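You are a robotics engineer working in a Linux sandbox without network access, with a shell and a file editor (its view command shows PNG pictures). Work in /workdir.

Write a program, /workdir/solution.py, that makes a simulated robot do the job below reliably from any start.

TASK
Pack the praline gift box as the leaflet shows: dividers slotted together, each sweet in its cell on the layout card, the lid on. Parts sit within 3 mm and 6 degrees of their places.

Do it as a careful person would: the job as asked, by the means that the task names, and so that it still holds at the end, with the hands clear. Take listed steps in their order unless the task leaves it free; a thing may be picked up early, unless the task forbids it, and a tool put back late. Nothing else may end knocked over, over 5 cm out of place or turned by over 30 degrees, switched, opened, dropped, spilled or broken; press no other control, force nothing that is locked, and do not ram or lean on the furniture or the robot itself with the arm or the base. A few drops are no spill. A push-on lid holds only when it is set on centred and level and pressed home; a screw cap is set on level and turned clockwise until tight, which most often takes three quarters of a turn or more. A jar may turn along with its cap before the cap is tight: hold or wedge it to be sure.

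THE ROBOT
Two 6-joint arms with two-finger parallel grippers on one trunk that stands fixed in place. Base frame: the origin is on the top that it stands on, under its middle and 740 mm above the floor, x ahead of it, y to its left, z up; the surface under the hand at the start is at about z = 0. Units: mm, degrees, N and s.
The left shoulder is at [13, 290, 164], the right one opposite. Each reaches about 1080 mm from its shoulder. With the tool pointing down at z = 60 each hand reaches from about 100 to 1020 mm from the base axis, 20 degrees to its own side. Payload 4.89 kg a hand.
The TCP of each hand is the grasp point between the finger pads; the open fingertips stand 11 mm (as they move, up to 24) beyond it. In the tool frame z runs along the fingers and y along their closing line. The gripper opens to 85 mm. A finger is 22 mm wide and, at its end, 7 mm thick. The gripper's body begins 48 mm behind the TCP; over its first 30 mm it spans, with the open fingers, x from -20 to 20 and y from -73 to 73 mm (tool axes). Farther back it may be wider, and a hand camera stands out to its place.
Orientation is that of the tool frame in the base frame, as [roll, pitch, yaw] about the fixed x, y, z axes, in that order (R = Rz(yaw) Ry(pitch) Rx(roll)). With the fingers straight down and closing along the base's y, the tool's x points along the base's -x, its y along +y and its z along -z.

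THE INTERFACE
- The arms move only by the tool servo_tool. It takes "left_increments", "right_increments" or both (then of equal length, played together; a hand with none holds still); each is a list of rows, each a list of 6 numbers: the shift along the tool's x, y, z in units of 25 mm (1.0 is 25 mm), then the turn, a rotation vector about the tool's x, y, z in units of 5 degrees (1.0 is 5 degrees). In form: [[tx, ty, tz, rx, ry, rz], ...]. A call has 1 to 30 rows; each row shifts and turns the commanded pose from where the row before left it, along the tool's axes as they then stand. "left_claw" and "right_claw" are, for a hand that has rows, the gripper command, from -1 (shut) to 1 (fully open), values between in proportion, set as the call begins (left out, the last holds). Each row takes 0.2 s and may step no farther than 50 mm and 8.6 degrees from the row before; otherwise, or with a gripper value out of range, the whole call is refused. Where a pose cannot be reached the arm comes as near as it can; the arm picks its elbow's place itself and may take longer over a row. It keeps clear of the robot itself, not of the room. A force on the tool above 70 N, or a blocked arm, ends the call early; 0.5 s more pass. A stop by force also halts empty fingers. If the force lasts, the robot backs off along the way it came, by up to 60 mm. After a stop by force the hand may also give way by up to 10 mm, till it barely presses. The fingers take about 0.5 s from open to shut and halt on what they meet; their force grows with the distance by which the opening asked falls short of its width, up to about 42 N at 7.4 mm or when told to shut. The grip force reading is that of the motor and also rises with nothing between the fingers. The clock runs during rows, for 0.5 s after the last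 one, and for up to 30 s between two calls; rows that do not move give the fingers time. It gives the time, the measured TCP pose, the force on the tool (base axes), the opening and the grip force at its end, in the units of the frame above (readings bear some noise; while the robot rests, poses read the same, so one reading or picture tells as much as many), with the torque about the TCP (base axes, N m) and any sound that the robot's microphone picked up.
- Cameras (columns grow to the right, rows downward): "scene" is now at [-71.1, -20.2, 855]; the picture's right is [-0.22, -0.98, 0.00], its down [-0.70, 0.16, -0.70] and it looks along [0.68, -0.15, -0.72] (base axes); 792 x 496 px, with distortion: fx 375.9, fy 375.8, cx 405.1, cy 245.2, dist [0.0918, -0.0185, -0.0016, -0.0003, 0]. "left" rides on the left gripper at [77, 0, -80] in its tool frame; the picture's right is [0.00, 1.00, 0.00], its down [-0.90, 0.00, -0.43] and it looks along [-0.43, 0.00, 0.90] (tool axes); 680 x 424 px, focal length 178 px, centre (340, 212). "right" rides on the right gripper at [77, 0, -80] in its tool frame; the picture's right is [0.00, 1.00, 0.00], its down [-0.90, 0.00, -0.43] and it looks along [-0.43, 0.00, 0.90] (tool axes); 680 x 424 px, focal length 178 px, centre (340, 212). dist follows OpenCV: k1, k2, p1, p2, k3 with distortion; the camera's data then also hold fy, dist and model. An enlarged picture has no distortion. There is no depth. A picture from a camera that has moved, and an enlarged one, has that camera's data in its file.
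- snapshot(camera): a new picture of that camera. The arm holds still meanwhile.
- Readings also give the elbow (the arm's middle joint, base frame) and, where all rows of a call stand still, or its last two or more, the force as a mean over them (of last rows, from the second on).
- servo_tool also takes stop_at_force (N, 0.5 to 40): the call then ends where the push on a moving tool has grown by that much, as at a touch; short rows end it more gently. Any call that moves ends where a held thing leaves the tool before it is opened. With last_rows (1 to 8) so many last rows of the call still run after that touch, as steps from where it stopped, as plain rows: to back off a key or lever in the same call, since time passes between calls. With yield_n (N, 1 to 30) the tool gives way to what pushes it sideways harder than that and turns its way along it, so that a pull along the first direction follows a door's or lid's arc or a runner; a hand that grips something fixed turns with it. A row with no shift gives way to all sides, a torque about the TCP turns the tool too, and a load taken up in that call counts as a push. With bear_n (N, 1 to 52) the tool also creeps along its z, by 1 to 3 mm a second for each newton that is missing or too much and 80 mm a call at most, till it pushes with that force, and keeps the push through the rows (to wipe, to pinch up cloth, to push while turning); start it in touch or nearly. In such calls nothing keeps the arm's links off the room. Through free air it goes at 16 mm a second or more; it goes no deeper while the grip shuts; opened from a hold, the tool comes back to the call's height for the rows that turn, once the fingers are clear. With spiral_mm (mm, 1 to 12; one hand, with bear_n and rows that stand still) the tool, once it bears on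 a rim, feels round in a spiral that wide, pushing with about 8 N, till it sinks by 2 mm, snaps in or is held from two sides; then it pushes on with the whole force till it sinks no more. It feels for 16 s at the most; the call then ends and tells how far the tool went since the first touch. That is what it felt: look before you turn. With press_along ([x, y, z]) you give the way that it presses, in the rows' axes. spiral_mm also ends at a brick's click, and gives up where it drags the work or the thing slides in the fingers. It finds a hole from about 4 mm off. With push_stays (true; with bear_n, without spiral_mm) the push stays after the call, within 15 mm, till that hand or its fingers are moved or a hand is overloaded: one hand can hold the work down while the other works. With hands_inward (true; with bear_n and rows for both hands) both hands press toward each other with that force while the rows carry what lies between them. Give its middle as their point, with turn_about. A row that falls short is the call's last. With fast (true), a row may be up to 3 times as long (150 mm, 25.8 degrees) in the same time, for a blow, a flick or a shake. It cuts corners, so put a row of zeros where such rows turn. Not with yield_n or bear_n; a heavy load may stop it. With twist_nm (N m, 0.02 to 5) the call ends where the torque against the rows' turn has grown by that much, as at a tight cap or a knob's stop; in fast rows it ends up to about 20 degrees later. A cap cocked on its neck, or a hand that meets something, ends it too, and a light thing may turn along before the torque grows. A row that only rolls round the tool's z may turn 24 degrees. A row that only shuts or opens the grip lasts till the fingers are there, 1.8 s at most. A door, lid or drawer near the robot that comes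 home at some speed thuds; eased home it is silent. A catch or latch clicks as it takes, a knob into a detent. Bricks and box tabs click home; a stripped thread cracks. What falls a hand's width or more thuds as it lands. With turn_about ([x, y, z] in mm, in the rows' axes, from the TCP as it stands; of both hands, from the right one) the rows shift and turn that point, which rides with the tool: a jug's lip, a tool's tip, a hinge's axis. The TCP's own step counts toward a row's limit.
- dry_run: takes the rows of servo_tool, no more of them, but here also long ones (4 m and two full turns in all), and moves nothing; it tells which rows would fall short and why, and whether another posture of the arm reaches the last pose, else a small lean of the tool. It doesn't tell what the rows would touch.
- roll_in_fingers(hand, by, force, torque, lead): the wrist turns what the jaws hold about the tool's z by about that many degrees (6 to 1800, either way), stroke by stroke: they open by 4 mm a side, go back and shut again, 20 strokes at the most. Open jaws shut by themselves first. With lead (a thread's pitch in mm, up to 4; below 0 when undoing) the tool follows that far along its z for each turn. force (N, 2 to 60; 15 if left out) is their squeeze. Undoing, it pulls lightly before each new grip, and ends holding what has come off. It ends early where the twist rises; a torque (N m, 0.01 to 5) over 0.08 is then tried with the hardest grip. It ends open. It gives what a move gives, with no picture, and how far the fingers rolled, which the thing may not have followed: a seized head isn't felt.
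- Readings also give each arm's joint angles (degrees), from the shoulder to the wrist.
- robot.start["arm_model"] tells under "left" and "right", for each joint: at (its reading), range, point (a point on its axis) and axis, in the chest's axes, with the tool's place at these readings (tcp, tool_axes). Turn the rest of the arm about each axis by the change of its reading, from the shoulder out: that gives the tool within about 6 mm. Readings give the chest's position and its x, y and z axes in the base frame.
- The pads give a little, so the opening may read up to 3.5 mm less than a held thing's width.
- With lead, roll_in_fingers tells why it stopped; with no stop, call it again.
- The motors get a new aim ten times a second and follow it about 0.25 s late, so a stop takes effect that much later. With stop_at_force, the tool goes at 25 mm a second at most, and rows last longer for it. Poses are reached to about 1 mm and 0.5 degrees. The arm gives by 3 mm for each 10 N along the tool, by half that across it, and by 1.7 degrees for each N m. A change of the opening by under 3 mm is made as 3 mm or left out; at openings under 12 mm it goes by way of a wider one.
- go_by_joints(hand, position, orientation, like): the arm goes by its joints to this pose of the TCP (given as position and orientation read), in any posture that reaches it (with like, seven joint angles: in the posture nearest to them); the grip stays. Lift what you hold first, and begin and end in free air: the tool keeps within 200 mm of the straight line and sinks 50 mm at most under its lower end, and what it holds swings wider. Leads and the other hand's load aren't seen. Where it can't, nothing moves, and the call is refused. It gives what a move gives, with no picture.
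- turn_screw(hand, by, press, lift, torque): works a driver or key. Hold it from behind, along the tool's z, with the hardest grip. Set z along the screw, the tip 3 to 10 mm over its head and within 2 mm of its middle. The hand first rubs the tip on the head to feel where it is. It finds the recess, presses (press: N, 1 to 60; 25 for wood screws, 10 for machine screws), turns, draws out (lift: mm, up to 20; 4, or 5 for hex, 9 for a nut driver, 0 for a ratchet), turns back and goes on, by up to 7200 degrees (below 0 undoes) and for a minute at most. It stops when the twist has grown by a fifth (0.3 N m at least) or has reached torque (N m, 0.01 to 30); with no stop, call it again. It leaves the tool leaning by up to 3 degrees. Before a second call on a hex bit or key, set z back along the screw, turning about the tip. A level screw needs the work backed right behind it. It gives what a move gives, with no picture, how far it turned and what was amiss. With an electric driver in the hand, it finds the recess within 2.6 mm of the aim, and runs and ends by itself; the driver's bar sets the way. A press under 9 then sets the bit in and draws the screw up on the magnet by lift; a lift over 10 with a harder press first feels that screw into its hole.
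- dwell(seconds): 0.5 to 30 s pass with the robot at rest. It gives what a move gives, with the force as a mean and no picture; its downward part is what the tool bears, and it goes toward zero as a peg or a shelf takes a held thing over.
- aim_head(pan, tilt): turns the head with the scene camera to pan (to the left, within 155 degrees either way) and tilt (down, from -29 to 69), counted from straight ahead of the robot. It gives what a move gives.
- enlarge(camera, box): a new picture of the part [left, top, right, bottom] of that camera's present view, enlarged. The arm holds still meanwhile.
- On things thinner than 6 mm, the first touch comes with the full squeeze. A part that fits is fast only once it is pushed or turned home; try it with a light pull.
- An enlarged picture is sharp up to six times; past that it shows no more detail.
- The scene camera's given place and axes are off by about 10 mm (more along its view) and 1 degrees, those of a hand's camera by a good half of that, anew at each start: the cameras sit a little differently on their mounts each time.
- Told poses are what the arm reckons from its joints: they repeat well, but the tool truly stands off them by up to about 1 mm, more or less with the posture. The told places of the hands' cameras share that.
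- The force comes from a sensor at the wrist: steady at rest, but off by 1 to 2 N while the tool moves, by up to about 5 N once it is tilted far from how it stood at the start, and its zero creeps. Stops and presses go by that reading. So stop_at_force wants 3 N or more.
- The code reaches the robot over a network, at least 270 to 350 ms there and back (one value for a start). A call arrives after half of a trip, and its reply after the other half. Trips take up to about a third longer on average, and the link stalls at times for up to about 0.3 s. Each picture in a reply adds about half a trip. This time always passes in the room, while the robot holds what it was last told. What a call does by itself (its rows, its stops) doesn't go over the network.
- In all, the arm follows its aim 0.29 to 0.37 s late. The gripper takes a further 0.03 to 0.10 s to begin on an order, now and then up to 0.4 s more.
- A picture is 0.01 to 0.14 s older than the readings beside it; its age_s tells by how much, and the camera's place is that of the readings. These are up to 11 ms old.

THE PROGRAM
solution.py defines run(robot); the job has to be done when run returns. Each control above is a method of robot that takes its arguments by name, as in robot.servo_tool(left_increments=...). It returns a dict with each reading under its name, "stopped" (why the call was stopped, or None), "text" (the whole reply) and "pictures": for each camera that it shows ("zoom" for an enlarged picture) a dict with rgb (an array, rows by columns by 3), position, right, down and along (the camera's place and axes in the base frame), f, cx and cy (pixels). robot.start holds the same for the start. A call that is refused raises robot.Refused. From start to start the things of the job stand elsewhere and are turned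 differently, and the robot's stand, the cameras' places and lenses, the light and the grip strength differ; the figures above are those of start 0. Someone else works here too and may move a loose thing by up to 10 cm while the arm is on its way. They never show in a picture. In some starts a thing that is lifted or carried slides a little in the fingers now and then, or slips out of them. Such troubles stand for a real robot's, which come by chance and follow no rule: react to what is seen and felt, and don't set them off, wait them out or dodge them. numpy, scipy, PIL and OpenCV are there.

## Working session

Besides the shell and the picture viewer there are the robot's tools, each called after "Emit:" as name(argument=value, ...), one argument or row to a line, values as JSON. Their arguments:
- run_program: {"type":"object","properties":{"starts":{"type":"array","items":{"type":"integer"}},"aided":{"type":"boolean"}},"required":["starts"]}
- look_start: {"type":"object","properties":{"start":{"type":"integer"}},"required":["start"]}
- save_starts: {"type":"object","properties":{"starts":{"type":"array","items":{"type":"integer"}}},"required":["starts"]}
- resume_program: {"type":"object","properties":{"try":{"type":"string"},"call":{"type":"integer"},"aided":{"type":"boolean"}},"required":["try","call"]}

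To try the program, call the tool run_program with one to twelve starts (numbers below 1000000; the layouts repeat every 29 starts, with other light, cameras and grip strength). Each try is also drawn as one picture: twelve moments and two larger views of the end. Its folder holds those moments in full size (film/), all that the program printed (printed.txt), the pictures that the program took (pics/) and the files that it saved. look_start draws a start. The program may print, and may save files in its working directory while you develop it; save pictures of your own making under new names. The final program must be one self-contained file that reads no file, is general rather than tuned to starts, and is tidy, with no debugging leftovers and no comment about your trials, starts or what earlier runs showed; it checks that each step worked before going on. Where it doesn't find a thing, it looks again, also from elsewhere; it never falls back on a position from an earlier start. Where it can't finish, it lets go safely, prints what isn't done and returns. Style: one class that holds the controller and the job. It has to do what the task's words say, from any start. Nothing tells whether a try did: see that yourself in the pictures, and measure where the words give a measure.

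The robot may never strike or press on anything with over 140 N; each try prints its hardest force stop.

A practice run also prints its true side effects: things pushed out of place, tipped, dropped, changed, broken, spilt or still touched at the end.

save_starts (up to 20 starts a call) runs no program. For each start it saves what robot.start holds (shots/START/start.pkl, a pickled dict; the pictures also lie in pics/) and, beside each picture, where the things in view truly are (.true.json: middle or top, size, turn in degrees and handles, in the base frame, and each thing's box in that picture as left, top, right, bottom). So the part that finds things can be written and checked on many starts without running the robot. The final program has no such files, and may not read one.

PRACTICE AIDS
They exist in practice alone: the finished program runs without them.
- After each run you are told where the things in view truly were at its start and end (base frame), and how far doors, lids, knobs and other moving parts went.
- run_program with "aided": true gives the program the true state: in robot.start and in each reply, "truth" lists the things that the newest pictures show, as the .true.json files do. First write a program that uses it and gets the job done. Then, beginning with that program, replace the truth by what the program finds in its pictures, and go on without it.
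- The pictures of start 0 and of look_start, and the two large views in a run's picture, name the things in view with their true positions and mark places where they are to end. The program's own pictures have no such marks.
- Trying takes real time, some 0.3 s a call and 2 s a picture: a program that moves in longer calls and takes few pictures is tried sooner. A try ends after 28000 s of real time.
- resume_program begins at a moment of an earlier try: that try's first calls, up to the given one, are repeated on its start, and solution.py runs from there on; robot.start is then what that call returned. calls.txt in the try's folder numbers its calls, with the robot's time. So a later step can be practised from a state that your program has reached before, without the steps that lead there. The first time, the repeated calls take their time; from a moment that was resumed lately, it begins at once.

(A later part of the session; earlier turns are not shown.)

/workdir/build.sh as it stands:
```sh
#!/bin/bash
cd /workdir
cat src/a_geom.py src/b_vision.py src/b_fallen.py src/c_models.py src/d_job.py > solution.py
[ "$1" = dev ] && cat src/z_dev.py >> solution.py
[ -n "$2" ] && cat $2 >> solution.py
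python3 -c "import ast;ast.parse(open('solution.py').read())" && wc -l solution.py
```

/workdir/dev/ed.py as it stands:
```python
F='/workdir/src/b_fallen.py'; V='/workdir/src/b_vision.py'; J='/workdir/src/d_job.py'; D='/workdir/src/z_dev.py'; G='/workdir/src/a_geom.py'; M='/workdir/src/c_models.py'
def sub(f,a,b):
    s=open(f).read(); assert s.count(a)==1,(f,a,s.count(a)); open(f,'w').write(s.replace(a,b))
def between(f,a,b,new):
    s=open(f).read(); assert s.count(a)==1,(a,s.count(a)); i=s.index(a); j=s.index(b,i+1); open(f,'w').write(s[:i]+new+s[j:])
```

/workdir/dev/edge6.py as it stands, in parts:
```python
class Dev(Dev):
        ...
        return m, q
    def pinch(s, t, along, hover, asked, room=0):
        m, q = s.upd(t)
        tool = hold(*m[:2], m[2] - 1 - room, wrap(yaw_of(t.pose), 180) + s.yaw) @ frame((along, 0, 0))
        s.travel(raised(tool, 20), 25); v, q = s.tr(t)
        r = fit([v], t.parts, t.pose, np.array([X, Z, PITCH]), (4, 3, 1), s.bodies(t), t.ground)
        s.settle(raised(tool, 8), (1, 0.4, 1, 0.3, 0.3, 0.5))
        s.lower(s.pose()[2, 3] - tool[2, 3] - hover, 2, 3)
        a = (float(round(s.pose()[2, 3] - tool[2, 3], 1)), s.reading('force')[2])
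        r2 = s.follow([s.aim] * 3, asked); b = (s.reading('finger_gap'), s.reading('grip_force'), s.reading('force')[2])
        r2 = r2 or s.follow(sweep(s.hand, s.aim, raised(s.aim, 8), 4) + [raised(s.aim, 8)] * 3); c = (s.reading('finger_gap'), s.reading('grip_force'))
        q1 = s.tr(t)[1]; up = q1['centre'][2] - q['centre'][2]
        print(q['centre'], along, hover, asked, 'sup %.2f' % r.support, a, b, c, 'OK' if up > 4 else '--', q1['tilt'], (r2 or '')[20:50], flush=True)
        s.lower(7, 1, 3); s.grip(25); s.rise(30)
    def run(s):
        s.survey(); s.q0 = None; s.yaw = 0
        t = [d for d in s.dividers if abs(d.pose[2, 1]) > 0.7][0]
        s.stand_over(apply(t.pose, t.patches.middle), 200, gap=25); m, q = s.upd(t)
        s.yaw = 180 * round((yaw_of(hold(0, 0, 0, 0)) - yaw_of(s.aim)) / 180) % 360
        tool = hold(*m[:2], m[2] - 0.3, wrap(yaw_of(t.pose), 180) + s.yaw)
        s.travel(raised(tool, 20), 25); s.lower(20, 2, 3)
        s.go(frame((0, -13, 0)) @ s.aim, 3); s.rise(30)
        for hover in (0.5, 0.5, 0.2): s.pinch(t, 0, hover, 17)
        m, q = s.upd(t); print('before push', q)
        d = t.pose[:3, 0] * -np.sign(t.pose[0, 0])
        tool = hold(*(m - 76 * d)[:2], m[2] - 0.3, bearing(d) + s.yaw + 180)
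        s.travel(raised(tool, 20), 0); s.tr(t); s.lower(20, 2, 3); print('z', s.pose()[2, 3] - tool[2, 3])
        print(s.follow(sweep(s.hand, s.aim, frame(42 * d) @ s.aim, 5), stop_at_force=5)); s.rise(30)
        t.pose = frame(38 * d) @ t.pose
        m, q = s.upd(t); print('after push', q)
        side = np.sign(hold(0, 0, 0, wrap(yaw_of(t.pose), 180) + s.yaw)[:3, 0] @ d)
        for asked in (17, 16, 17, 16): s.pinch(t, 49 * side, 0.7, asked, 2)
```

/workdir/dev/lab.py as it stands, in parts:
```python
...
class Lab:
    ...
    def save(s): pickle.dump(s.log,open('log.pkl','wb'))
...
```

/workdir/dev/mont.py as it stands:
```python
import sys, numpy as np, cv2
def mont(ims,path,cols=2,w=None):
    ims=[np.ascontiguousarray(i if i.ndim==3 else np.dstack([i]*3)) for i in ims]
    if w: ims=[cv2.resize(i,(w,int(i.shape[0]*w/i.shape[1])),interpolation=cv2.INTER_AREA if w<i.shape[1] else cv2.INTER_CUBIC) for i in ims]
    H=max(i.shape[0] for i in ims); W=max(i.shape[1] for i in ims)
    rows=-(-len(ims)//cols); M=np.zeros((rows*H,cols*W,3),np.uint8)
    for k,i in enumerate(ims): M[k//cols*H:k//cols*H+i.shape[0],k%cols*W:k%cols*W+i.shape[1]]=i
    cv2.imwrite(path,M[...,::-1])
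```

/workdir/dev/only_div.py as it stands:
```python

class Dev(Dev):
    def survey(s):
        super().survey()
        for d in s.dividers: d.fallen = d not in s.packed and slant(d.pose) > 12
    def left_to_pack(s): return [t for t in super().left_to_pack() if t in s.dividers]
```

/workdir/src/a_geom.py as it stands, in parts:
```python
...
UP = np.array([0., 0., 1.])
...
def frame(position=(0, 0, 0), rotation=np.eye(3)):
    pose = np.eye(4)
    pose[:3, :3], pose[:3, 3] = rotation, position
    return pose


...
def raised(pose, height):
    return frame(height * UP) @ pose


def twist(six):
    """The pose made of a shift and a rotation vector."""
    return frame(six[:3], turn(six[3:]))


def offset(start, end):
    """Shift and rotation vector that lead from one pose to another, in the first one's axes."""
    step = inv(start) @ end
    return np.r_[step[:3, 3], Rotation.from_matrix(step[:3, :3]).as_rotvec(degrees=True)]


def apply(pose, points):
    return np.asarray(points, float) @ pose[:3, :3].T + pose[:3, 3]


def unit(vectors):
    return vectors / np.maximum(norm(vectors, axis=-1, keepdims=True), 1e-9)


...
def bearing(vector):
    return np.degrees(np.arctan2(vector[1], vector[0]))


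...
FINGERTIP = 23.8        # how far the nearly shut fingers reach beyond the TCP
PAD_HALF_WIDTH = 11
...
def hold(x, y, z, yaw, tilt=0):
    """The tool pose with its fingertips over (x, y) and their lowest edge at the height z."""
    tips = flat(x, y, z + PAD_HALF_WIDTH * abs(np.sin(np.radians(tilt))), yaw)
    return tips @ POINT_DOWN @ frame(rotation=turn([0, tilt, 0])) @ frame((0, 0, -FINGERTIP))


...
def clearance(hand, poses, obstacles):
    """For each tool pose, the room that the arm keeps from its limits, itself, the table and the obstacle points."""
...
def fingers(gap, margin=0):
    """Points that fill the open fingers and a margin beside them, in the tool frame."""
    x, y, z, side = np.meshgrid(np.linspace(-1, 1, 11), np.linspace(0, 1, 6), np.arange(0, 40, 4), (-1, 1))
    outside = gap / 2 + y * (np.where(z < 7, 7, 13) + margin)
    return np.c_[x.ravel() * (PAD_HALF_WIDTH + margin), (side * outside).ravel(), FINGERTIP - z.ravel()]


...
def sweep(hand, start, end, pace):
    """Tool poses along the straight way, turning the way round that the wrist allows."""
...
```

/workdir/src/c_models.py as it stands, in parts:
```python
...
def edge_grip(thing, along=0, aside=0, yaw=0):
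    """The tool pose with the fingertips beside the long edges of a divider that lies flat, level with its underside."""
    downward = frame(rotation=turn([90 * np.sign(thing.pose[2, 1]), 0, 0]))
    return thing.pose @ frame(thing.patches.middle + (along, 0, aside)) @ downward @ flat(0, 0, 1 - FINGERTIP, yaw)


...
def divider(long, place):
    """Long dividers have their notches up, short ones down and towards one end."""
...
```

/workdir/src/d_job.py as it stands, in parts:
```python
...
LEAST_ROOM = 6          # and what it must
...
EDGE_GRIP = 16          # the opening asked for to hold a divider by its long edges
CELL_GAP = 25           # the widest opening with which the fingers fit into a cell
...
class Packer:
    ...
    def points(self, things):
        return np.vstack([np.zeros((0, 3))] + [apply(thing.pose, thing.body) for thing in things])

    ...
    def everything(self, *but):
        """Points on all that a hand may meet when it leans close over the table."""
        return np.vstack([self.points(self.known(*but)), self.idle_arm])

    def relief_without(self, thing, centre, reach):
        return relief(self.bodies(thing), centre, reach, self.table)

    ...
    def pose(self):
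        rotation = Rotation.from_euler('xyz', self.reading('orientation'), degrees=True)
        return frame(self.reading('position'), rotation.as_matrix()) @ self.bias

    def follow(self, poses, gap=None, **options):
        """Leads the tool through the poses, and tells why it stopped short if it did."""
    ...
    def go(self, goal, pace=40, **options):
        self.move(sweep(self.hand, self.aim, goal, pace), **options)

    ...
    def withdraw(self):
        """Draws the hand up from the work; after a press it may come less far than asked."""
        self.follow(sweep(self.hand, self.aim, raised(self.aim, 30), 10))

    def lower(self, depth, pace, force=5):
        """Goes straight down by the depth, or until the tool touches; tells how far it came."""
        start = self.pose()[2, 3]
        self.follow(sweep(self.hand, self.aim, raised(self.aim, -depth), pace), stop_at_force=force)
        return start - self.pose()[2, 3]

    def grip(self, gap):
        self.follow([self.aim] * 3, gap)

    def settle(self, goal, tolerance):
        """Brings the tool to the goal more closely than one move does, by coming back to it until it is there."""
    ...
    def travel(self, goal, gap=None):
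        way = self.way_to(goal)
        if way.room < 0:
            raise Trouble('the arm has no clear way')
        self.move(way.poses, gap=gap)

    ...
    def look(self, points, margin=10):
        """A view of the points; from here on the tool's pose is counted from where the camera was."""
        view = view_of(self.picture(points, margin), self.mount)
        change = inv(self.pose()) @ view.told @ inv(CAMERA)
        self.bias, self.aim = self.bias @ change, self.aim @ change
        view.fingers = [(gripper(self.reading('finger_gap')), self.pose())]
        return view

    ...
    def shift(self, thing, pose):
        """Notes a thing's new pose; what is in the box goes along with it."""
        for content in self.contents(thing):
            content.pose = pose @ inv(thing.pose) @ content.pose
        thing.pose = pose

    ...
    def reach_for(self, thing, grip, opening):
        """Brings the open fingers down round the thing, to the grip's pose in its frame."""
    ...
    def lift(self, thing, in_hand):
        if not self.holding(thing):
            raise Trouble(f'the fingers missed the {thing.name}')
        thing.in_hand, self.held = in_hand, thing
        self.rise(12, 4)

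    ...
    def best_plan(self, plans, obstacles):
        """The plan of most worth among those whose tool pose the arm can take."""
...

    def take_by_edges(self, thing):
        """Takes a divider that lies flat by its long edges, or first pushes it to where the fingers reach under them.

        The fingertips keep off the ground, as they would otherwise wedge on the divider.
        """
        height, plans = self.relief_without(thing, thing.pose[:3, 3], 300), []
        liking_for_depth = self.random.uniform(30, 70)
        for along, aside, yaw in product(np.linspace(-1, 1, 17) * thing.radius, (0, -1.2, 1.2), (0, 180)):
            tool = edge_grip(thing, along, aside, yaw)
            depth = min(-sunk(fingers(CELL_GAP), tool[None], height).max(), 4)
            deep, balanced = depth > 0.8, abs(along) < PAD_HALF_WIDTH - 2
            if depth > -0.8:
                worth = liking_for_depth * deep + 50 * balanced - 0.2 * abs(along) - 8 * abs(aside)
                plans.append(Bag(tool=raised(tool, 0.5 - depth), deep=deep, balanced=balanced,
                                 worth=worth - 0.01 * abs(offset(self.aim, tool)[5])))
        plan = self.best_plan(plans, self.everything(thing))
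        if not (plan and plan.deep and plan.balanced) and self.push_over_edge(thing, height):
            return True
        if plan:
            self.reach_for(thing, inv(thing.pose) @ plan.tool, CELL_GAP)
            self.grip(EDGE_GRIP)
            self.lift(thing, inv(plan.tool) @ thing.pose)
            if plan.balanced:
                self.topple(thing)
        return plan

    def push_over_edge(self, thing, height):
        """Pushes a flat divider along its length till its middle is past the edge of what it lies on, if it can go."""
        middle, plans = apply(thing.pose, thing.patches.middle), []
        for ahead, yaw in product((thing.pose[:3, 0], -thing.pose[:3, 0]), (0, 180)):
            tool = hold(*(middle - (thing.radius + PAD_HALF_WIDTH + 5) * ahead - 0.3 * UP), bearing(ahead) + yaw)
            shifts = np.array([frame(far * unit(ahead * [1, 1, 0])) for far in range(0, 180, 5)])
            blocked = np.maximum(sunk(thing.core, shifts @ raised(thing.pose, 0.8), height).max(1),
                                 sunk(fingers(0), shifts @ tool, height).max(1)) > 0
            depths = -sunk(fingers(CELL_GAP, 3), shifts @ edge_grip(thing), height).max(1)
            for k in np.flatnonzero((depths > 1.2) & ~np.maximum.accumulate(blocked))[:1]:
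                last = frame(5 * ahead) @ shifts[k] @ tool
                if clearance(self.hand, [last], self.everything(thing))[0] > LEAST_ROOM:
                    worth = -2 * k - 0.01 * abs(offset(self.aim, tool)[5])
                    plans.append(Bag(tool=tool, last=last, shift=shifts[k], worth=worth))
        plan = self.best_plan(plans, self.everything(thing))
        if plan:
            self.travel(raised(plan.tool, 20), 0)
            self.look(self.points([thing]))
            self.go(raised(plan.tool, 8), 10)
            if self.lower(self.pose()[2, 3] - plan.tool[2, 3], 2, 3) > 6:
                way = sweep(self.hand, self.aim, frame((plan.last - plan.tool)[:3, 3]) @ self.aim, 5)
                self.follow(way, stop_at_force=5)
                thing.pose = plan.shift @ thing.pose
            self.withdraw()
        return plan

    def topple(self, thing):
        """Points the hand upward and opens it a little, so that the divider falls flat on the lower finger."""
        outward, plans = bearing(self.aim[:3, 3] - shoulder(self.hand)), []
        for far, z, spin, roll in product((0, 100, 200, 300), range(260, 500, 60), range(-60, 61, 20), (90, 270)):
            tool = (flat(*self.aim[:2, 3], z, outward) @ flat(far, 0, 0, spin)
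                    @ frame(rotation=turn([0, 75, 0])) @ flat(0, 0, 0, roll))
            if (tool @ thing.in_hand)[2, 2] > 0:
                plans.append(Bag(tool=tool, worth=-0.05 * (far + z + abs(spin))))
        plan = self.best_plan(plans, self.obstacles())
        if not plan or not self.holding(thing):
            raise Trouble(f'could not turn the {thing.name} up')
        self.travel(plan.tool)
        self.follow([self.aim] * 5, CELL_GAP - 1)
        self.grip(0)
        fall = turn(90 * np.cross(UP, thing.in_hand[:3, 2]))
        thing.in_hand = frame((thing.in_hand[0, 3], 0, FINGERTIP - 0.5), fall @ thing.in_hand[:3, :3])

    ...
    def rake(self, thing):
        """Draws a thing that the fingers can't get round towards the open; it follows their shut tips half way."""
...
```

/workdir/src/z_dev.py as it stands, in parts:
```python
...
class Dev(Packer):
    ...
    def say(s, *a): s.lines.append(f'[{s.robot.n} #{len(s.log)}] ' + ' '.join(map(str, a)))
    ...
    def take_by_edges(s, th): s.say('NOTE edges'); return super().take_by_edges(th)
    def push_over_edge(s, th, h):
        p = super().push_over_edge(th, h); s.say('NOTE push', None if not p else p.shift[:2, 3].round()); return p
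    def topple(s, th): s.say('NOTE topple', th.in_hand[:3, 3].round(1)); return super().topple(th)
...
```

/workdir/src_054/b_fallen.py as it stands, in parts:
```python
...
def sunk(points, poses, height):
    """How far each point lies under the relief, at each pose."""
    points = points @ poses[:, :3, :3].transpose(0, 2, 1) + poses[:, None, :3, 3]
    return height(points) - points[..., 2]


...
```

```bash
cd /workdir; grep -v "recog\|spot\|anyhow" runs/065_start170/trace.txt | cut -c1-170 | head -40; python3 - <<'EOF'
from PIL import Image
import glob
fs=sorted(glob.glob('runs/065_start170/pics/*zoom*.png'))
print(len(fs))
pick=[fs[i] for i in (5,6,9,18)]
im=Image.new('RGB',(680*2,424*2))
for k,f in enumerate(pick): im.paste(Image.open(f).convert('RGB'),(680*(k%2),424*(k//2)))
im.save('dev/a.png')
EOF
```

```text
[2 #1] ===== short divider
[18 #9] NOTE found [-142.   -9.   11.] slant 90 (true 90 off 0.9)
[18 #9] NOTE edges
[18 #9] NOTE push None
[23 #10] lower 7.5 -> 7.5 [0.4, -0.1, -0.4]
[24 #10] STOP stopped in row 2 (left hand): the held thing left the tool; the commanded pose is now the measured one
[24 #10] LET GO <run_path>.Trouble: the fingers missed the short divider
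[42 #18] NOTE found [-143.  -10.   11.] slant 90 (true 90 off 0.9)
[42 #18] NOTE edges
[42 #18] NOTE push None
[46 #19] lower 7.2 -> 6.9 [1.0, -0.1, 1.1]
[47 #19] gap 16 -> 16.4 1.4
[47 #19] LET GO <run_path>.Trouble: the fingers missed the short divider
[65 #27] NOTE found [-143.  -10.   11.] slant 90 (true 90 off 1.5)
[65 #27] NOTE edges
[65 #27] NOTE push None
[69 #28] lower 7.3 -> 7.1 [0.4, -0.2, 0.1]
[70 #28] gap 16 -> 14.0 6.8
[70 #28] LET GO <run_path>.Trouble: the fingers missed the short divider
[88 #36] NOTE found [-143.  -10.   11.] slant 90 (true 90 off 1.8)
[88 #36] NOTE edges
[88 #36] NOTE push None
[93 #37] lower 7.3 -> 6.6 [0.4, 0.0, 1.0]
[94 #37] STOP stopped in row 2 (left hand): the held thing left the tool; the commanded pose is now the measured one
[94 #37] LET GO <run_path>.Trouble: the fingers missed the short divider
[112 #45] NOTE found [-147.  -13.   11.] slant 90 (true 90 off 0.8)
[112 #45] NOTE edges
[112 #45] NOTE push None
[116 #46] lower 8.3 -> 7.2 [-0.4, 1.3, 2.4]
[117 #46] gap 16 -> 16.4 3.1
[117 #46] LET GO <run_path>.Trouble: the fingers missed the short divider
[135 #54] NOTE found [-148.  -14.   11.] slant 90 (true 90 off 1.1)
[135 #54] NOTE edges
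[135 #54] NOTE push None
[139 #55] lower 8.0 -> 7.5 [-0.3, 0.2, 2.3]
[140 #55] STOP stopped in row 1 (left hand): the held thing left the tool; the commanded pose is now the measured one
[140 #55] LET GO <run_path>.Trouble: the fingers missed the short divider
[158 #63] NOTE found [-149.  -14.   11.] slant 90 (true 90 off 1.2)
[158 #63] NOTE edges
[158 #63] NOTE push None
146
```

View /workdir/dev/a.png

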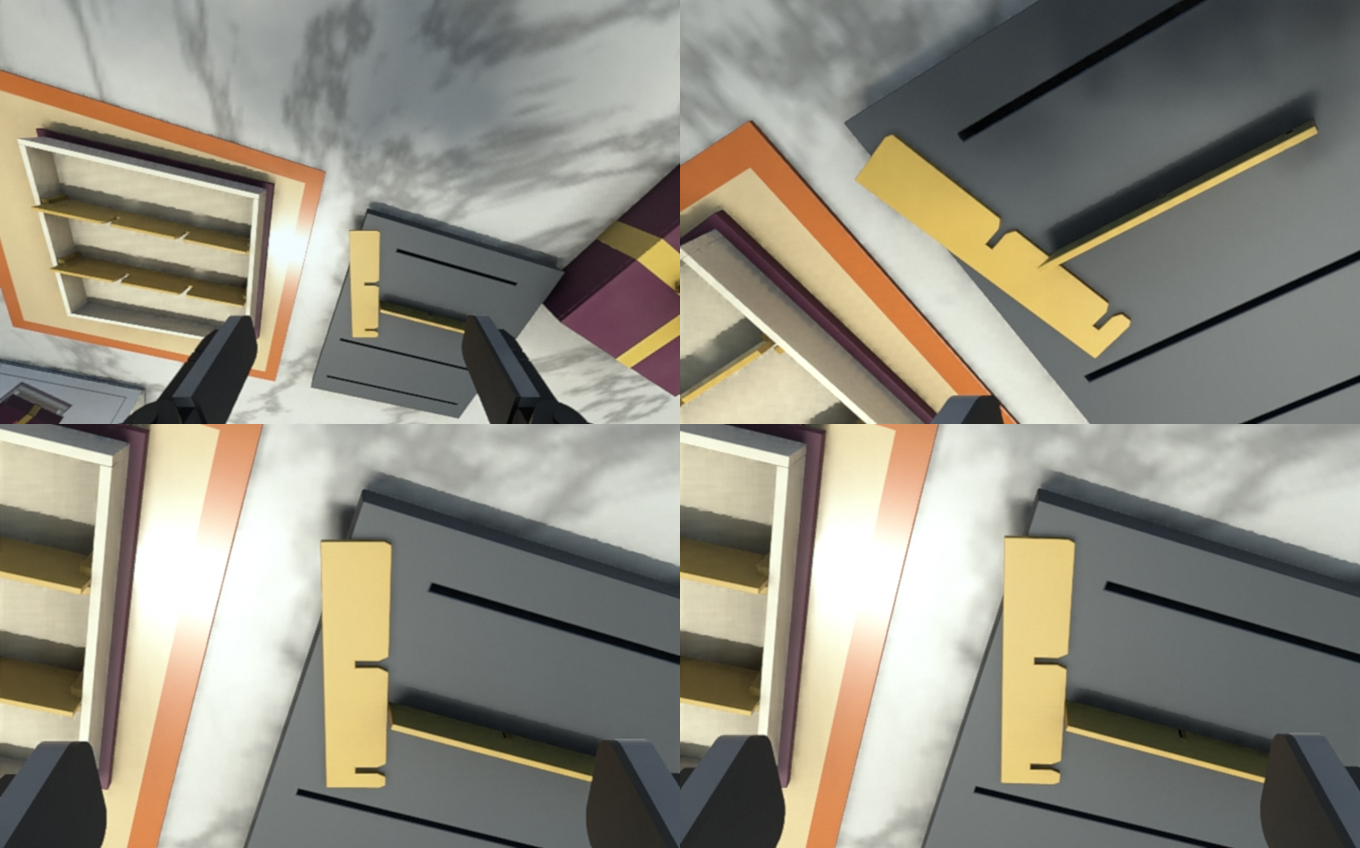

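```bash
cd /workdir; cat > dev/e1.py <<'EOF'
from ed import *
sub(J,"""        if plan:
            self.reach_for(thing, inv(thing.pose) @ plan.tool, CELL_GAP)
            self.grip(EDGE_GRIP)
            self.lift(thing, inv(plan.tool) @ thing.pose)
            if plan.balanced:
                self.topple(thing)
        return plan
""","""        if not plan or not plan.deep and thing.tries % 3 == 0:
            return False
        self.reach_for(thing, inv(thing.pose) @ plan.tool, CELL_GAP)
        self.grip(EDGE_GRIP)
        self.lift(thing, inv(plan.tool) @ thing.pose)
        if plan.balanced:
            self.topple(thing)
        return True
""")
sub(J,"""        The fingertips keep off the ground, as they would otherwise wedge on the divider.
""","""        The fingertips keep off the ground, as they would otherwise wedge on the divider. Where they can't reach
        under it, the grip is unsure, and every third try is left to the rake.
""")
sub(J,"""        middle, plans = apply(thing.pose, thing.patches.middle), []
        for ahead, yaw in product((thing.pose[:3, 0], -thing.pose[:3, 0]), (0, 180)):
            tool = hold(*(middle - (thing.radius + PAD_HALF_WIDTH + 5) * ahead - 0.3 * UP), bearing(ahead) + yaw)
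            shifts = np.array([frame(far * unit(ahead * [1, 1, 0])) for far in range(0, 180, 5)])
            blocked = np.maximum(sunk(thing.core, shifts @ raised(thing.pose, 0.8), height).max(1),
""","""        middle, plans = apply(thing.pose, thing.patches.middle), []
        spine = thing.core[abs(thing.core[:, 2] - thing.height / 2) < 7]
        for ahead, aside, yaw in product((thing.pose[:3, 0], -thing.pose[:3, 0]), (0, -5, 5), (0, 180)):
            behind = middle - (thing.radius + PAD_HALF_WIDTH + 5) * ahead + aside * thing.pose[:3, 2]
            tool = hold(*(behind - 0.3 * UP), bearing(ahead) + yaw)
            shifts = np.array([frame(far * unit(ahead * [1, 1, 0])) for far in range(0, 180, 5)])
            blocked = np.maximum(sunk(spine, shifts @ raised(thing.pose, 0.8), height).max(1),
""")
sub(J,"worth = -2 * k - 0.01 * abs(offset(self.aim, tool)[5])","worth = -2 * k - 4 * abs(aside) - 0.01 * abs(offset(self.aim, tool)[5])")
EOF
cd dev && python3 e1.py && cd ..; cat dev/res170.py dev/only_div.py > dev/res2.py; ./build.sh dev dev/res2.py; grep -n "def relief" -A22 src/b_fallen.py
```

```text
2039 solution.py
9:def relief(bodies, centre, reach, table):
10-    """A function that tells how high the table and the bodies stand at and right beside given points."""
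11-    axis, eye = np.arange(-reach, reach, 1.), centre + 1e6 * UP
12-    rays = np.stack(np.meshgrid(axis, axis, -1e6, indexing='ij'), -1).reshape(-1, 3)
13-    heights = np.maximum(eye[2] - 1e6 * cast(eye, rays, bodies, MARBLE).depth, table).reshape(len(axis), -1)
14-    heights = cv2.dilate(heights, np.ones((2, 2)))
15-
16-    def height(points):
17-        cells = np.ceil(points[..., :2] - centre[:2] + reach).astype(int).clip(0, len(axis) - 1)
18-        return heights[cells[..., 0], cells[..., 1]]
19-
20-    return height
21-
22-
23-def surface(parts, count=2500):
24-    """Evenly spread patches of a thing's outside, in random order, with their points, normals, areas and shades."""
25-    corners = np.vstack([part.points for part in parts])
26-    low, size = corners.min(0), np.ptp(corners, axis=0)
27-    cells = np.ceil(size / np.sqrt(2 * size @ np.roll(size, 1) / count))
28-    grid = low + (np.array(list(np.ndindex(*cells.astype(int)))) + 0.5) * size / cells
29-    rows = []
30-    for k, side in product(range(3), (-1, 1)):
31-        eye = 1e5 * side * np.eye(3)[k]
```

Emit:
resume_program(
  try="055_start170",
  call=325,
  aided=true,
)

```text
start 170: the program ran to its end; ended at 1462 s after 359 calls; force stops 0; side effects: none; picture: runs/066_start170/film.png
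truly, at the start (base frame, mm): gift box middle [763.0, 387.0, 11.0], turned 138.0 degrees; long divider middle [879.0, 221.0, 15.0], turned 135.0 degrees; short divider middle [941.0, 283.0, 15.0], turned 135.0 degrees; long divider middle [848.0, 190.0, 15.0], turned 135.0 degrees; short divider middle [910.0, 252.0, 15.0], turned 135.0 degrees; dark praline middle [550.0, 522.0, 16.0], turned 125.0 degrees; white praline middle [604.0, 513.0, 15.0], turned 129.0 degrees; raspberry praline middle [494.0, 546.0, 16.0], turned 135.0 degrees; pistachio praline middle [521.0, 590.0, 15.0], turned 144.0 degrees; foiled praline middle [569.0, 468.0, 16.0], turned 132.0 degrees; blueberry praline middle [588.0, 568.0, 15.0], turned 129.0 degrees; marzipan bar middle [624.0, 597.0, 15.0], turned 143.0 degrees; ribboned lid middle [1077.0, 197.0, 26.0], turned 119.0 degrees; layout card middle [800.0, -17.0, 89.0], turned 169.0 degrees; praline leaflet middle [419.0, 373.0, 133.0], turned 135.0 degrees
truly, at the end (base frame, mm): gift box middle [763.0, 387.0, 11.0], turned 138.0 degrees; long divider middle [752.0, 373.0, 16.0], turned 138.0 degrees; short divider middle [916.0, 377.0, 1.0], turned 42.0 degrees; long divider middle [780.0, 405.0, 16.0], turned 139.0 degrees; short divider middle [911.0, 252.0, 15.0], turned 135.0 degrees; raspberry praline middle [494.0, 546.0, 16.0], turned 135.0 degrees; pistachio praline middle [521.0, 590.0, 15.0], turned 144.0 degrees; marzipan bar middle [624.0, 597.0, 15.0], turned 143.0 degrees; ribboned lid middle [1077.0, 197.0, 26.0], turned 119.0 degrees; layout card middle [800.0, -17.0, 89.0], turned 169.0 degrees; stamp body middle [530.0, -601.0, 37.0], turned -45.0 degrees
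Gave up: the short divider would not go into its place. Not packed: short divider, short divider.
calls 358 pics 145 cpu 148 wall 823
```

```bash
cd /workdir; grep "NOTE\|gap\|LET\|STOP\|SHORT\|IN PL\|=====" runs/066_start170/trace.txt | cut -c1-150 | head -60
```

```text
[2 #1] ===== short divider
[18 #9] NOTE found [-142.   -9.   11.] slant 91 (true 90 off 0.8)
[18 #9] NOTE edges
[24 #10] NOTE push [32. 62.]
[42 #18] NOTE found [-117.  -56.   -1.] slant 90 (true 90 off 1.3)
[42 #18] NOTE edges
[42 #18] NOTE push None
[44 #19] NOTE drag [-9.  8.]
[64 #27] NOTE found [-108.  -56.   -1.] slant 90 (true 90 off 0.8)
[64 #27] NOTE edges
[64 #27] NOTE push None
[66 #28] NOTE drag [ 9. -8.]
[87 #36] NOTE found [-115.  -57.   -1.] slant 90 (true 90 off 0.8)
[87 #36] NOTE edges
[87 #36] NOTE push None
[89 #37] NOTE drag [-9.  8.]
[109 #45] NOTE found [-108.  -58.   -1.] slant 88 (true 90 off 0.9)
[109 #45] NOTE edges
[109 #45] NOTE push None
[111 #46] NOTE drag [12. -2.]
[132 #54] NOTE found [-118.  -62.   -1.] slant 90 (true 90 off 1.0)
[132 #54] NOTE edges
[132 #54] NOTE push None
[134 #55] NOTE drag [-9.  8.]
[154 #63] NOTE found [-110.  -62.   -1.] slant 90 (true 90 off 1.7)
[154 #63] NOTE edges
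[154 #63] NOTE push None
[156 #64] NOTE drag [  4. -11.]
[176 #72] NOTE found [-120.  -58.   -1.] slant 90 (true 90 off 0.8)
[176 #72] NOTE edges
[176 #72] NOTE push None
[178 #73] NOTE drag [-9.  8.]
[198 #81] NOTE found [-111.  -58.   -1.] slant 91 (true 90 off 1.1)
[198 #81] NOTE edges
[198 #81] NOTE push None
[200 #82] NOTE drag [ 9. -8.]
[220 #90] NOTE found [-120.  -59.   -1.] slant 90 (true 90 off 1.3)
[220 #90] NOTE edges
[220 #90] NOTE push None
[222 #91] NOTE drag [-4. 11.]
[242 #99] NOTE found [-112.  -65.   -1.] slant 89 (true 90 off 0.7)
[242 #99] NOTE edges
[242 #99] NOTE push None
[244 #100] NOTE drag [ 9. -8.]
[264 #108] NOTE found [-120.  -65.   -1.] slant 90 (true 90 off 1.2)
[264 #108] NOTE edges
[264 #108] NOTE push None
[266 #109] NOTE drag [-4. 11.]
[286 #117] NOTE found [-113.  -69.   -1.] slant 90 (true 90 off 1.7)
[286 #117] NOTE edges
[286 #117] NOTE push None
[288 #118] NOTE drag [  4. -11.]
[308 #126] NOTE found [-120.  -65.   -1.] slant 90 (true 90 off 1.5)
[308 #126] NOTE edges
[308 #126] NOTE push None
[310 #127] NOTE drag [-12.   2.]
[330 #135] NOTE found [-112.  -61.   -1.] slant 90 (true 90 off 0.8)
[330 #135] NOTE edges
[330 #135] NOTE push None
[332 #136] NOTE drag [ 9. -8.]
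```

```bash
cd /workdir; python3 - <<'EOF'
s=open('dev/edge6.py').read()
s=s.replace("def pinch(s, t, along, hover, asked, room=0):","def pinch(s, t, along, hover, asked, rot=(0, 0, 0), room=0):")
s=s.replace("@ frame((along, 0, 0))\n","@ frame((along, 0, FINGERTIP)) @ twist(np.r_[0, 0, 0, rot]) @ frame((0, 0, -FINGERTIP))\n        tool = raised(tool, 11 * abs(np.sin(np.radians(rot[1]))) + 16 * abs(np.sin(np.radians(rot[0]))))\n")
s=s.replace("        s.settle(raised(tool, 8)","        if r.support < 0.8: print('flipped'); return True\n        s.settle(raised(tool, 8)")
s=s.replace("print(q['centre'], along,","print(rot, along,").replace("s.travel(raised(tool, 20), 25); v, q","s.travel(raised(tool, 20), 25 + abs(rot[2]) * 0.4); v, q")
s=s[:s.index("        for hover in (0.5")]+"""        for along, rot in [(0, (0, 15, 0)), (0, (2, 0, 0)), (0, (-2, 0, 0)), (0, (0, 0, 10)), (21, (0, 0, 0)), (55, (0, 0, 0)), (0, (0, 40, 0)), (66, (0, 0, 0)), (0, (0, -15, 0)), (0, (0, 4, 0)), (0, (1, 0, 0)), (0, (-1, 0, 0))]:
            if s.pinch(t, along, 0.3, 16, rot): break
"""
open('dev/edge8.py','w').write(s)
EOF
cat dev/res179.py dev/edge8.py > dev/res2.py; ./build.sh dev dev/res2.py
```

```text
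2070 solution.py
```

Emit:
resume_program(
  try="055_start179",
  call=176,
  aided=true,
)

```text
start 179: the program crashed; ended at 433 s after 43 calls; force stops 1, the hardest at 74 N; side effects: none; picture: runs/067_start179/film.png
truly, at the start (base frame, mm): gift box middle [357.0, 86.0, 11.0], turned -84.0 degrees; long divider middle [372.0, 315.0, 15.0], turned -90.0 degrees; short divider middle [284.0, 315.0, 15.0], turned -90.0 degrees; long divider middle [416.0, 315.0, 15.0], turned -90.0 degrees; short divider middle [328.0, 315.0, 15.0], turned -90.0 degrees; dark praline middle [418.0, -130.0, 16.0], turned -99.0 degrees; white praline middle [354.0, -82.0, 15.0], turned -76.0 degrees; raspberry praline middle [417.0, -191.0, 16.0], turned -94.0 degrees; pistachio praline middle [325.0, -188.0, 15.0], turned -87.0 degrees; foiled praline middle [419.0, -81.0, 16.0], turned -98.0 degrees; blueberry praline middle [322.0, -128.0, 15.0], turned -92.0 degrees; marzipan bar middle [277.0, -149.0, 15.0], turned -90.0 degrees; ribboned lid middle [282.0, 506.0, 26.0], turned -76.0 degrees; praline leaflet middle [615.0, 17.0, 133.0], turned -90.0 degrees; layout card middle [605.0, 427.0, 89.0], turned -106.0 degrees
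truly, at the end (base frame, mm): gift box middle [357.0, 86.0, 11.0], turned -84.0 degrees; long divider middle [375.0, 87.0, 16.0], turned -84.0 degrees; short divider middle [284.0, 315.0, 15.0], turned -90.0 degrees; long divider middle [318.0, 175.0, 3.0], turned -1.0 degrees; short divider middle [328.0, 315.0, 15.0], turned -90.0 degrees; dark praline middle [418.0, -130.0, 16.0], turned -99.0 degrees; white praline middle [354.0, -82.0, 15.0], turned -76.0 degrees; raspberry praline middle [417.0, -191.0, 16.0], turned -94.0 degrees; pistachio praline middle [325.0, -188.0, 15.0], turned -87.0 degrees; foiled praline middle [419.0, -81.0, 16.0], turned -98.0 degrees; blueberry praline middle [322.0, -128.0, 15.0], turned -92.0 degrees; marzipan bar middle [277.0, -149.0, 15.0], turned -90.0 degrees; ribboned lid middle [282.0, 506.0, 26.0], turned -76.0 degrees; praline leaflet middle [615.0, 17.0, 133.0], turned -90.0 degrees; layout card middle [605.0, 427.0, 89.0], turned -106.0 degrees
(0, 15, 0) 0 0.3 16 sup 0.96 (1.0, -0.5) (16.4, 2.6, 2.8) (15.6, 0.0) -- 90 
(2, 0, 0) 0 0.3 16 sup 0.94 (1.2, -0.3) (15.6, 0.1, 2.9) (15.6, 0.0) -- 90 
(-2, 0, 0) 0 0.3 16 sup 0.96 (0.1, -0.2) (18.3, 0.1, 0.4) (18.3, 0.1) -- 90 ft hand): the force on the too
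calls 42 pics 12 cpu 2 wall 63
Traceback (most recent call last):
  File "solution.py", line 2012, in run
    try: d.run()
         ~~~~~^^
  File "solution.py", line 2070, in run
    if s.pinch(t, along, 0.3, 16, rot): break
       ~~~~~~~^^^^^^^^^^^^^^^^^^^^^^^^
  File "solution.py", line 2050, in pinch
    s.travel(raised(tool, 20), 25 + abs(rot[2]) * 0.4); v, q = s.tr(t)
    ~~~~~~~~^^^^^^^^^^^^^^^^^^^^^^^^^^^^^^^^^^^^^^^^^^
  File "solution.py", line 1128, in travel
    raise Trouble('the arm has no clear way')
<run_path>.Trouble: the arm has no clear way
```

```bash
cd /workdir; cat > dev/e1.py <<'EOF'
from ed import *
between(J,"    def take_by_edges(self, thing):","    def topple(self, thing):",'''    def take_by_edges(self, thing):
        """Takes a divider that lies flat by its long edges, or first pushes it to where the fingers reach under them.

        The fingertips keep off the ground, as they would otherwise wedge on the divider. Where they can't reach
        under it, the grip is unsure, and every third try is left to the rake.
        """
        height, plans = self.relief_without(thing, thing.pose[:3, 3], 300), []
        liking_for_depth = self.random.uniform(30, 70)
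        for along, aside, yaw in product(np.linspace(-1, 1, 17) * thing.radius, (0, -1.2, 1.2), (0, 180)):
            tool = edge_grip(thing, along, aside, yaw)
            depth = min(-sunk(fingers(CELL_GAP), tool[None], height).max(), 4)
            deep, balanced = depth > 0.8, abs(along) < PAD_HALF_WIDTH - 2
            if depth > -0.8:
                worth = liking_for_depth * deep + 50 * balanced - 0.2 * abs(along) - 8 * abs(aside)
                plans.append(Bag(tool=raised(tool, 0.6 - depth), deep=deep, balanced=balanced,
                                 worth=worth - 0.01 * abs(offset(self.aim, tool)[5])))
        plan = self.best_plan(plans, self.everything(thing))
        if not (plan and plan.deep and plan.balanced) and self.push_along(thing, height, 1.2):
            return True
        if not plan:
            return self.push_along(thing, height, -0.7)
        if not plan.deep and thing.tries % 3 == 0:
            return False
        self.reach_for(thing, inv(thing.pose) @ plan.tool, CELL_GAP)
        self.grip(EDGE_GRIP)
        self.lift(thing, inv(plan.tool) @ thing.pose)
        if plan.balanced:
            self.topple(thing)
        return True

    def plan_push(self, thing, height, depth):
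        """The shortest push along a flat divider after which the fingers reach this deep under its middle.

        Its rear end has to stay on what it lies on, so that it can tip over an edge but not fall off.
        """
        middle, across, plans = apply(thing.pose, thing.patches.middle), thing.pose[:3, 2], []
        spine, obstacles = thing.core[abs(thing.core[:, 2] - thing.height / 2) < 7], self.everything(thing)
        for ahead, aside, yaw in product((thing.pose[:3, 0], -thing.pose[:3, 0]), (0, -5, 5), (0, 180)):
            rear = middle - thing.radius * ahead
            tool = hold(*(rear - (PAD_HALF_WIDTH + 5) * ahead + aside * across - 0.3 * UP), bearing(ahead) + yaw)
            shifts = np.array([frame(far * unit(ahead * [1, 1, 0])) for far in range(5, 180, 5)])
            blocked = np.maximum(sunk(spine, shifts @ raised(thing.pose, 0.8), height).max(1),
                                 sunk(fingers(0), shifts @ tool, height).max(1)) > 0
            borne = sunk(rear + 10 * ahead + np.outer((-8, 8), across), shifts, height).min(1) > -2
            depths = -sunk(fingers(CELL_GAP, 3), shifts @ edge_grip(thing), height).max(1)
            for k in np.flatnonzero((depths > depth) & borne & ~np.maximum.accumulate(blocked))[:1]:
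                stroke = shifts[k, :3, 3] + 5 * ahead * [1, 1, 0]
                if clearance(self.hand, [frame(stroke) @ tool], obstacles)[0] > LEAST_ROOM:
                    worth = -2 * k - 4 * abs(aside) - 0.01 * abs(offset(self.aim, tool)[5])
                    plans.append(Bag(tool=tool, stroke=stroke, pose=shifts[k] @ thing.pose, worth=worth))
        return self.best_plan(plans, obstacles)

    def push_along(self, thing, height, depth):
        """Pushes a flat divider by its end with the shut fingers, if there is a push that helps."""
        plan = self.plan_push(thing, height, depth)
        if plan:
            self.travel(raised(plan.tool, 20), 0)
            self.look(self.points([thing]))
            self.go(raised(plan.tool, 8), 10)
            if self.lower(self.pose()[2, 3] - plan.tool[2, 3], 2, 3) > 6:
                self.follow(sweep(self.hand, self.aim, frame(plan.stroke) @ self.aim, 5), stop_at_force=5)
                thing.pose = plan.pose
            self.withdraw()
        return plan

''')
sub(D,"""    def push_over_edge(s, th, h):
        p = super().push_over_edge(th, h); s.say('NOTE push', None if not p else p.shift[:2, 3].round()); return p""",
"""    def plan_push(s, th, h, d):
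        p = super().plan_push(th, h, d); s.say('NOTE push', d, None if not p else p.stroke[:2].round()); return p""")
EOF
cd dev && python3 e1.py && cd ..; cat dev/res170.py dev/only_div.py > dev/res2.py; ./build.sh dev dev/res2.py
```

```text
2048 solution.py
```

Emit:
resume_program(
  try="055_start170",
  call=325,
  aided=true,
)

```text
start 170: the program ran to its end; ended at 967 s after 129 calls; force stops 0; side effects: none; picture: runs/068_start170/film.png
truly, at the start (base frame, mm): gift box middle [763.0, 387.0, 11.0], turned 138.0 degrees; long divider middle [879.0, 221.0, 15.0], turned 135.0 degrees; short divider middle [941.0, 283.0, 15.0], turned 135.0 degrees; long divider middle [848.0, 190.0, 15.0], turned 135.0 degrees; short divider middle [910.0, 252.0, 15.0], turned 135.0 degrees; dark praline middle [550.0, 522.0, 16.0], turned 125.0 degrees; white praline middle [604.0, 513.0, 15.0], turned 129.0 degrees; raspberry praline middle [494.0, 546.0, 16.0], turned 135.0 degrees; pistachio praline middle [521.0, 590.0, 15.0], turned 144.0 degrees; foiled praline middle [569.0, 468.0, 16.0], turned 132.0 degrees; blueberry praline middle [588.0, 568.0, 15.0], turned 129.0 degrees; marzipan bar middle [624.0, 597.0, 15.0], turned 143.0 degrees; ribboned lid middle [1077.0, 197.0, 26.0], turned 119.0 degrees; layout card middle [800.0, -17.0, 89.0], turned 169.0 degrees; praline leaflet middle [419.0, 373.0, 133.0], turned 135.0 degrees
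truly, at the end (base frame, mm): gift box middle [764.0, 387.0, 11.0], turned 139.0 degrees; long divider middle [752.0, 374.0, 16.0], turned 139.0 degrees; short divider middle [771.0, 363.0, 16.0], turned -131.0 degrees; long divider middle [780.0, 405.0, 16.0], turned 139.0 degrees; short divider middle [739.0, 391.0, 16.0], turned -131.0 degrees; dark praline middle [550.0, 522.0, 16.0], turned 125.0 degrees; white praline middle [604.0, 513.0, 15.0], turned 129.0 degrees; raspberry praline middle [494.0, 546.0, 16.0], turned 135.0 degrees; pistachio praline middle [521.0, 590.0, 15.0], turned 144.0 degrees; foiled praline middle [569.0, 468.0, 16.0], turned 132.0 degrees; blueberry praline middle [588.0, 568.0, 15.0], turned 129.0 degrees; marzipan bar middle [624.0, 597.0, 15.0], turned 143.0 degrees; ribboned lid middle [1077.0, 197.0, 26.0], turned 119.0 degrees; stamp body middle [530.0, -601.0, 37.0], turned -45.0 degrees; layout card middle [800.0, -17.0, 89.0], turned 169.0 degrees; praline leaflet middle [419.0, 373.0, 133.0], turned 135.0 degrees
The box is packed and its lid is on.
calls 128 pics 41 cpu 33 wall 358
```

```bash
cd /workdir; grep "NOTE\|gap\|LET\|STOP\|SHORT\|IN PL\|=====" runs/068_start170/trace.txt | cut -c1-130 | head -40
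```

```text
[2 #1] ===== short divider
[18 #9] NOTE found [-142.   -9.   11.] slant 91 (true 90 off 0.8)
[18 #9] NOTE edges
[18 #9] NOTE push 1.2 [ -69. -133.]
[42 #18] NOTE found [-177.  131.    7.] slant 94 (true 93 off 1.7)
[42 #18] NOTE edges
[47 #19] gap 16 -> 20.0 17.3
[48 #19] NOTE topple [ -0.6 -10.2  19.5]
[52 #19] gap 0 -> 1.6 24.6
[52 #19] NOTE rest [-179.   84.   26.] slant 0 lean 0
[72 #27] NOTE found [-178.   84.   20.] slant 1 (true 0 off 1.8)
[80 #28] gap 0 -> 2.0 23.9
[102 #34] IN PLACE short divider True [-0.5  0.5  0.2  0.2]
[102 #34] ===== short divider
[111 #37] gap 0 -> 2.0 24.8
[127 #41] IN PLACE short divider True [-0.4 -0.3  0.7  0. ]
```

```bash
cd /workdir; sed -n '/===== lid/,$p' runs/055_start180/trace.txt | grep -v "recog" | cut -c1-160 | awk 'NR<=22 || /NOTE|LET|STOP|gap|=====/' | head -70; cat dev/showlog.py | head -20
```

```text
[1173 #398] ===== lid
[1178 #400] measure lid 2 True 0.78 moved [ 0.2  0.1  0.8 -0. ] err [ 1.4  0.3  0.8 -0.3] slant 0.3
[1182 #402] measure box 2 True 0.86 moved [ 0.1 -0.2  0.1  0. ] err [0.7 1.1 0.1 0.2] slant 0.3
[1182 #402] measure long divider 2 True 0.57 moved [ 0.   0.4 -0.5  0.2] err [-1.4 -1.   0.3  0.2] slant 0.1
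[1182 #402] IN PLACE long divider True [ 0.2  0.4  0.1 -0. ]
[1182 #402] measure long divider 2 False 0.17 moved [ 2.2  0.4  5.6 -1.6] err [-24.5 -23.3  -4.1  22.5] TILT 23 slant 5.8
[1186 #404] measure box 1 True 0.94 moved [ 0.1  0.1  0.  -0. ] err [0.8 1.1 0.1 0.2] 
[1186 #404] measure long divider 2 False 0.22 moved [  9.1 -11.4   0.7  -0.3] err [-13.3 -31.1  -9.1  23.8] TILT 23 slant 1.8
[1189 #405] spot long divider 0.64+0.21 err [ 25.4  22.3 -11.   66.5] TILT 23; 0.46+0.08 err [ 29.9  49.4 -11.  -66.3] TILT 23
[1194 #409] spot long divider 0.66+0.18 err [ 26.7  22.6 -11.   66.9] TILT 23; 0.45+0.23 err [ 65.6  83.9 -11.  -66.4] TILT 23
[1199 #413] spot long divider 0.58+0.17 err [ 48.8  53.8 -11.   76.2] TILT 23; 0.57+0.17 err [ 49.   54.7 -11.   76.2] TILT 23
[1204 #417] spot long divider 0.46+0.13 err [ -42.7 -119.6  -11.    26.4] TILT 23; 0.45+0.10 err [77.6 91.4 -1.   8.6]
[1209 #421] spot long divider 0.56+0.37 err [ 42.7 -81.6 -11.   25. ] TILT 23; 0.58+0.21 err [ 32.5  11.5 -11.   69. ] TILT 23
[1214 #425] spot long divider 0.43+0.26 err [ -27.9 -114.6  -11.    25. ] TILT 23; 0.44+0.24 err [ -31.  -116.3  -11.    25. ] TILT 23
[1219 #429] spot long divider 0.56+0.24 err [ 25.3  -5.8 -11.   63.4] TILT 23; 0.40+0.23 err [ 60.5 -18.5 -11.  -65. ] TILT 23
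[1224 #433] spot long divider 0.45+0.30 err [ 57.  101.5 -11.  -65. ] TILT 23; 0.46+0.28 err [ 55.1 103.1 -11.  -59.5] TILT 23
[1230 #437] spot long divider 0.36+0.09 err [183.5 158.6 -11.  -26.2] TILT 23; 0.37+0.06 err [196.  156.2 -11.  -37.7] TILT 23
[1235 #441] spot long divider 0.33+0.00 err [150.1  44.8  -1.  -83.1]; 0.33+0.00 err [149.8  44.1  -1.  -82.8]
[1235 #441] LET GO <run_path>.Trouble: could not find the long divider
[1237 #441] ===== long divider
import sys,pickle,glob
sys.path.insert(0,'/workdir/dev')
from mont import *
def rgb(l):
    p=l['pic']
    if p['rgb'] is None: p['rgb']=np.ascontiguousarray(cv2.imdecode(p['png'],1)[...,::-1])
    return p['rgb']
if __name__=='__main__':
    run=sys.argv[1]; sel=sys.argv[2].split(',')
    S=[]
    for f in sorted(glob.glob(f'/workdir/runs/{run}*/log.pkl')):
        L=pickle.load(open(f,'rb'))
        for i,l in enumerate(L):
            if any(s=='all' or s==l['tag'] or s==str(i+1) or ('-' in s and int(s.split('-')[0])<=i+1<=int(s.split('-')[1])) or s==l['tag']+':'+l.get('cur','')[:4] for s in sel): S.append((f.split('/')[-2][9:],i+1,l))
    cols=int(sys.argv[3]) if len(sys.argv)>3 else 3; W=min(680,1680//cols); H=W*424//680; ims=[]
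    for n,i,l in S[:40]:
        im=rgb(l); k=min(W/im.shape[1],H/im.shape[0]); im=cv2.resize(im,None,fx=k,fy=k,interpolation=cv2.INTER_AREA)
        cv2.putText(im,f"{n}#{i} {l['tag']}",(3,14),0,.5,(255,0,0),1); ims.append(im)
    mont(ims,'/workdir/dev/a.png',cols); print([rgb(l).shape[:2] for _,_,l in S[:40]])
```

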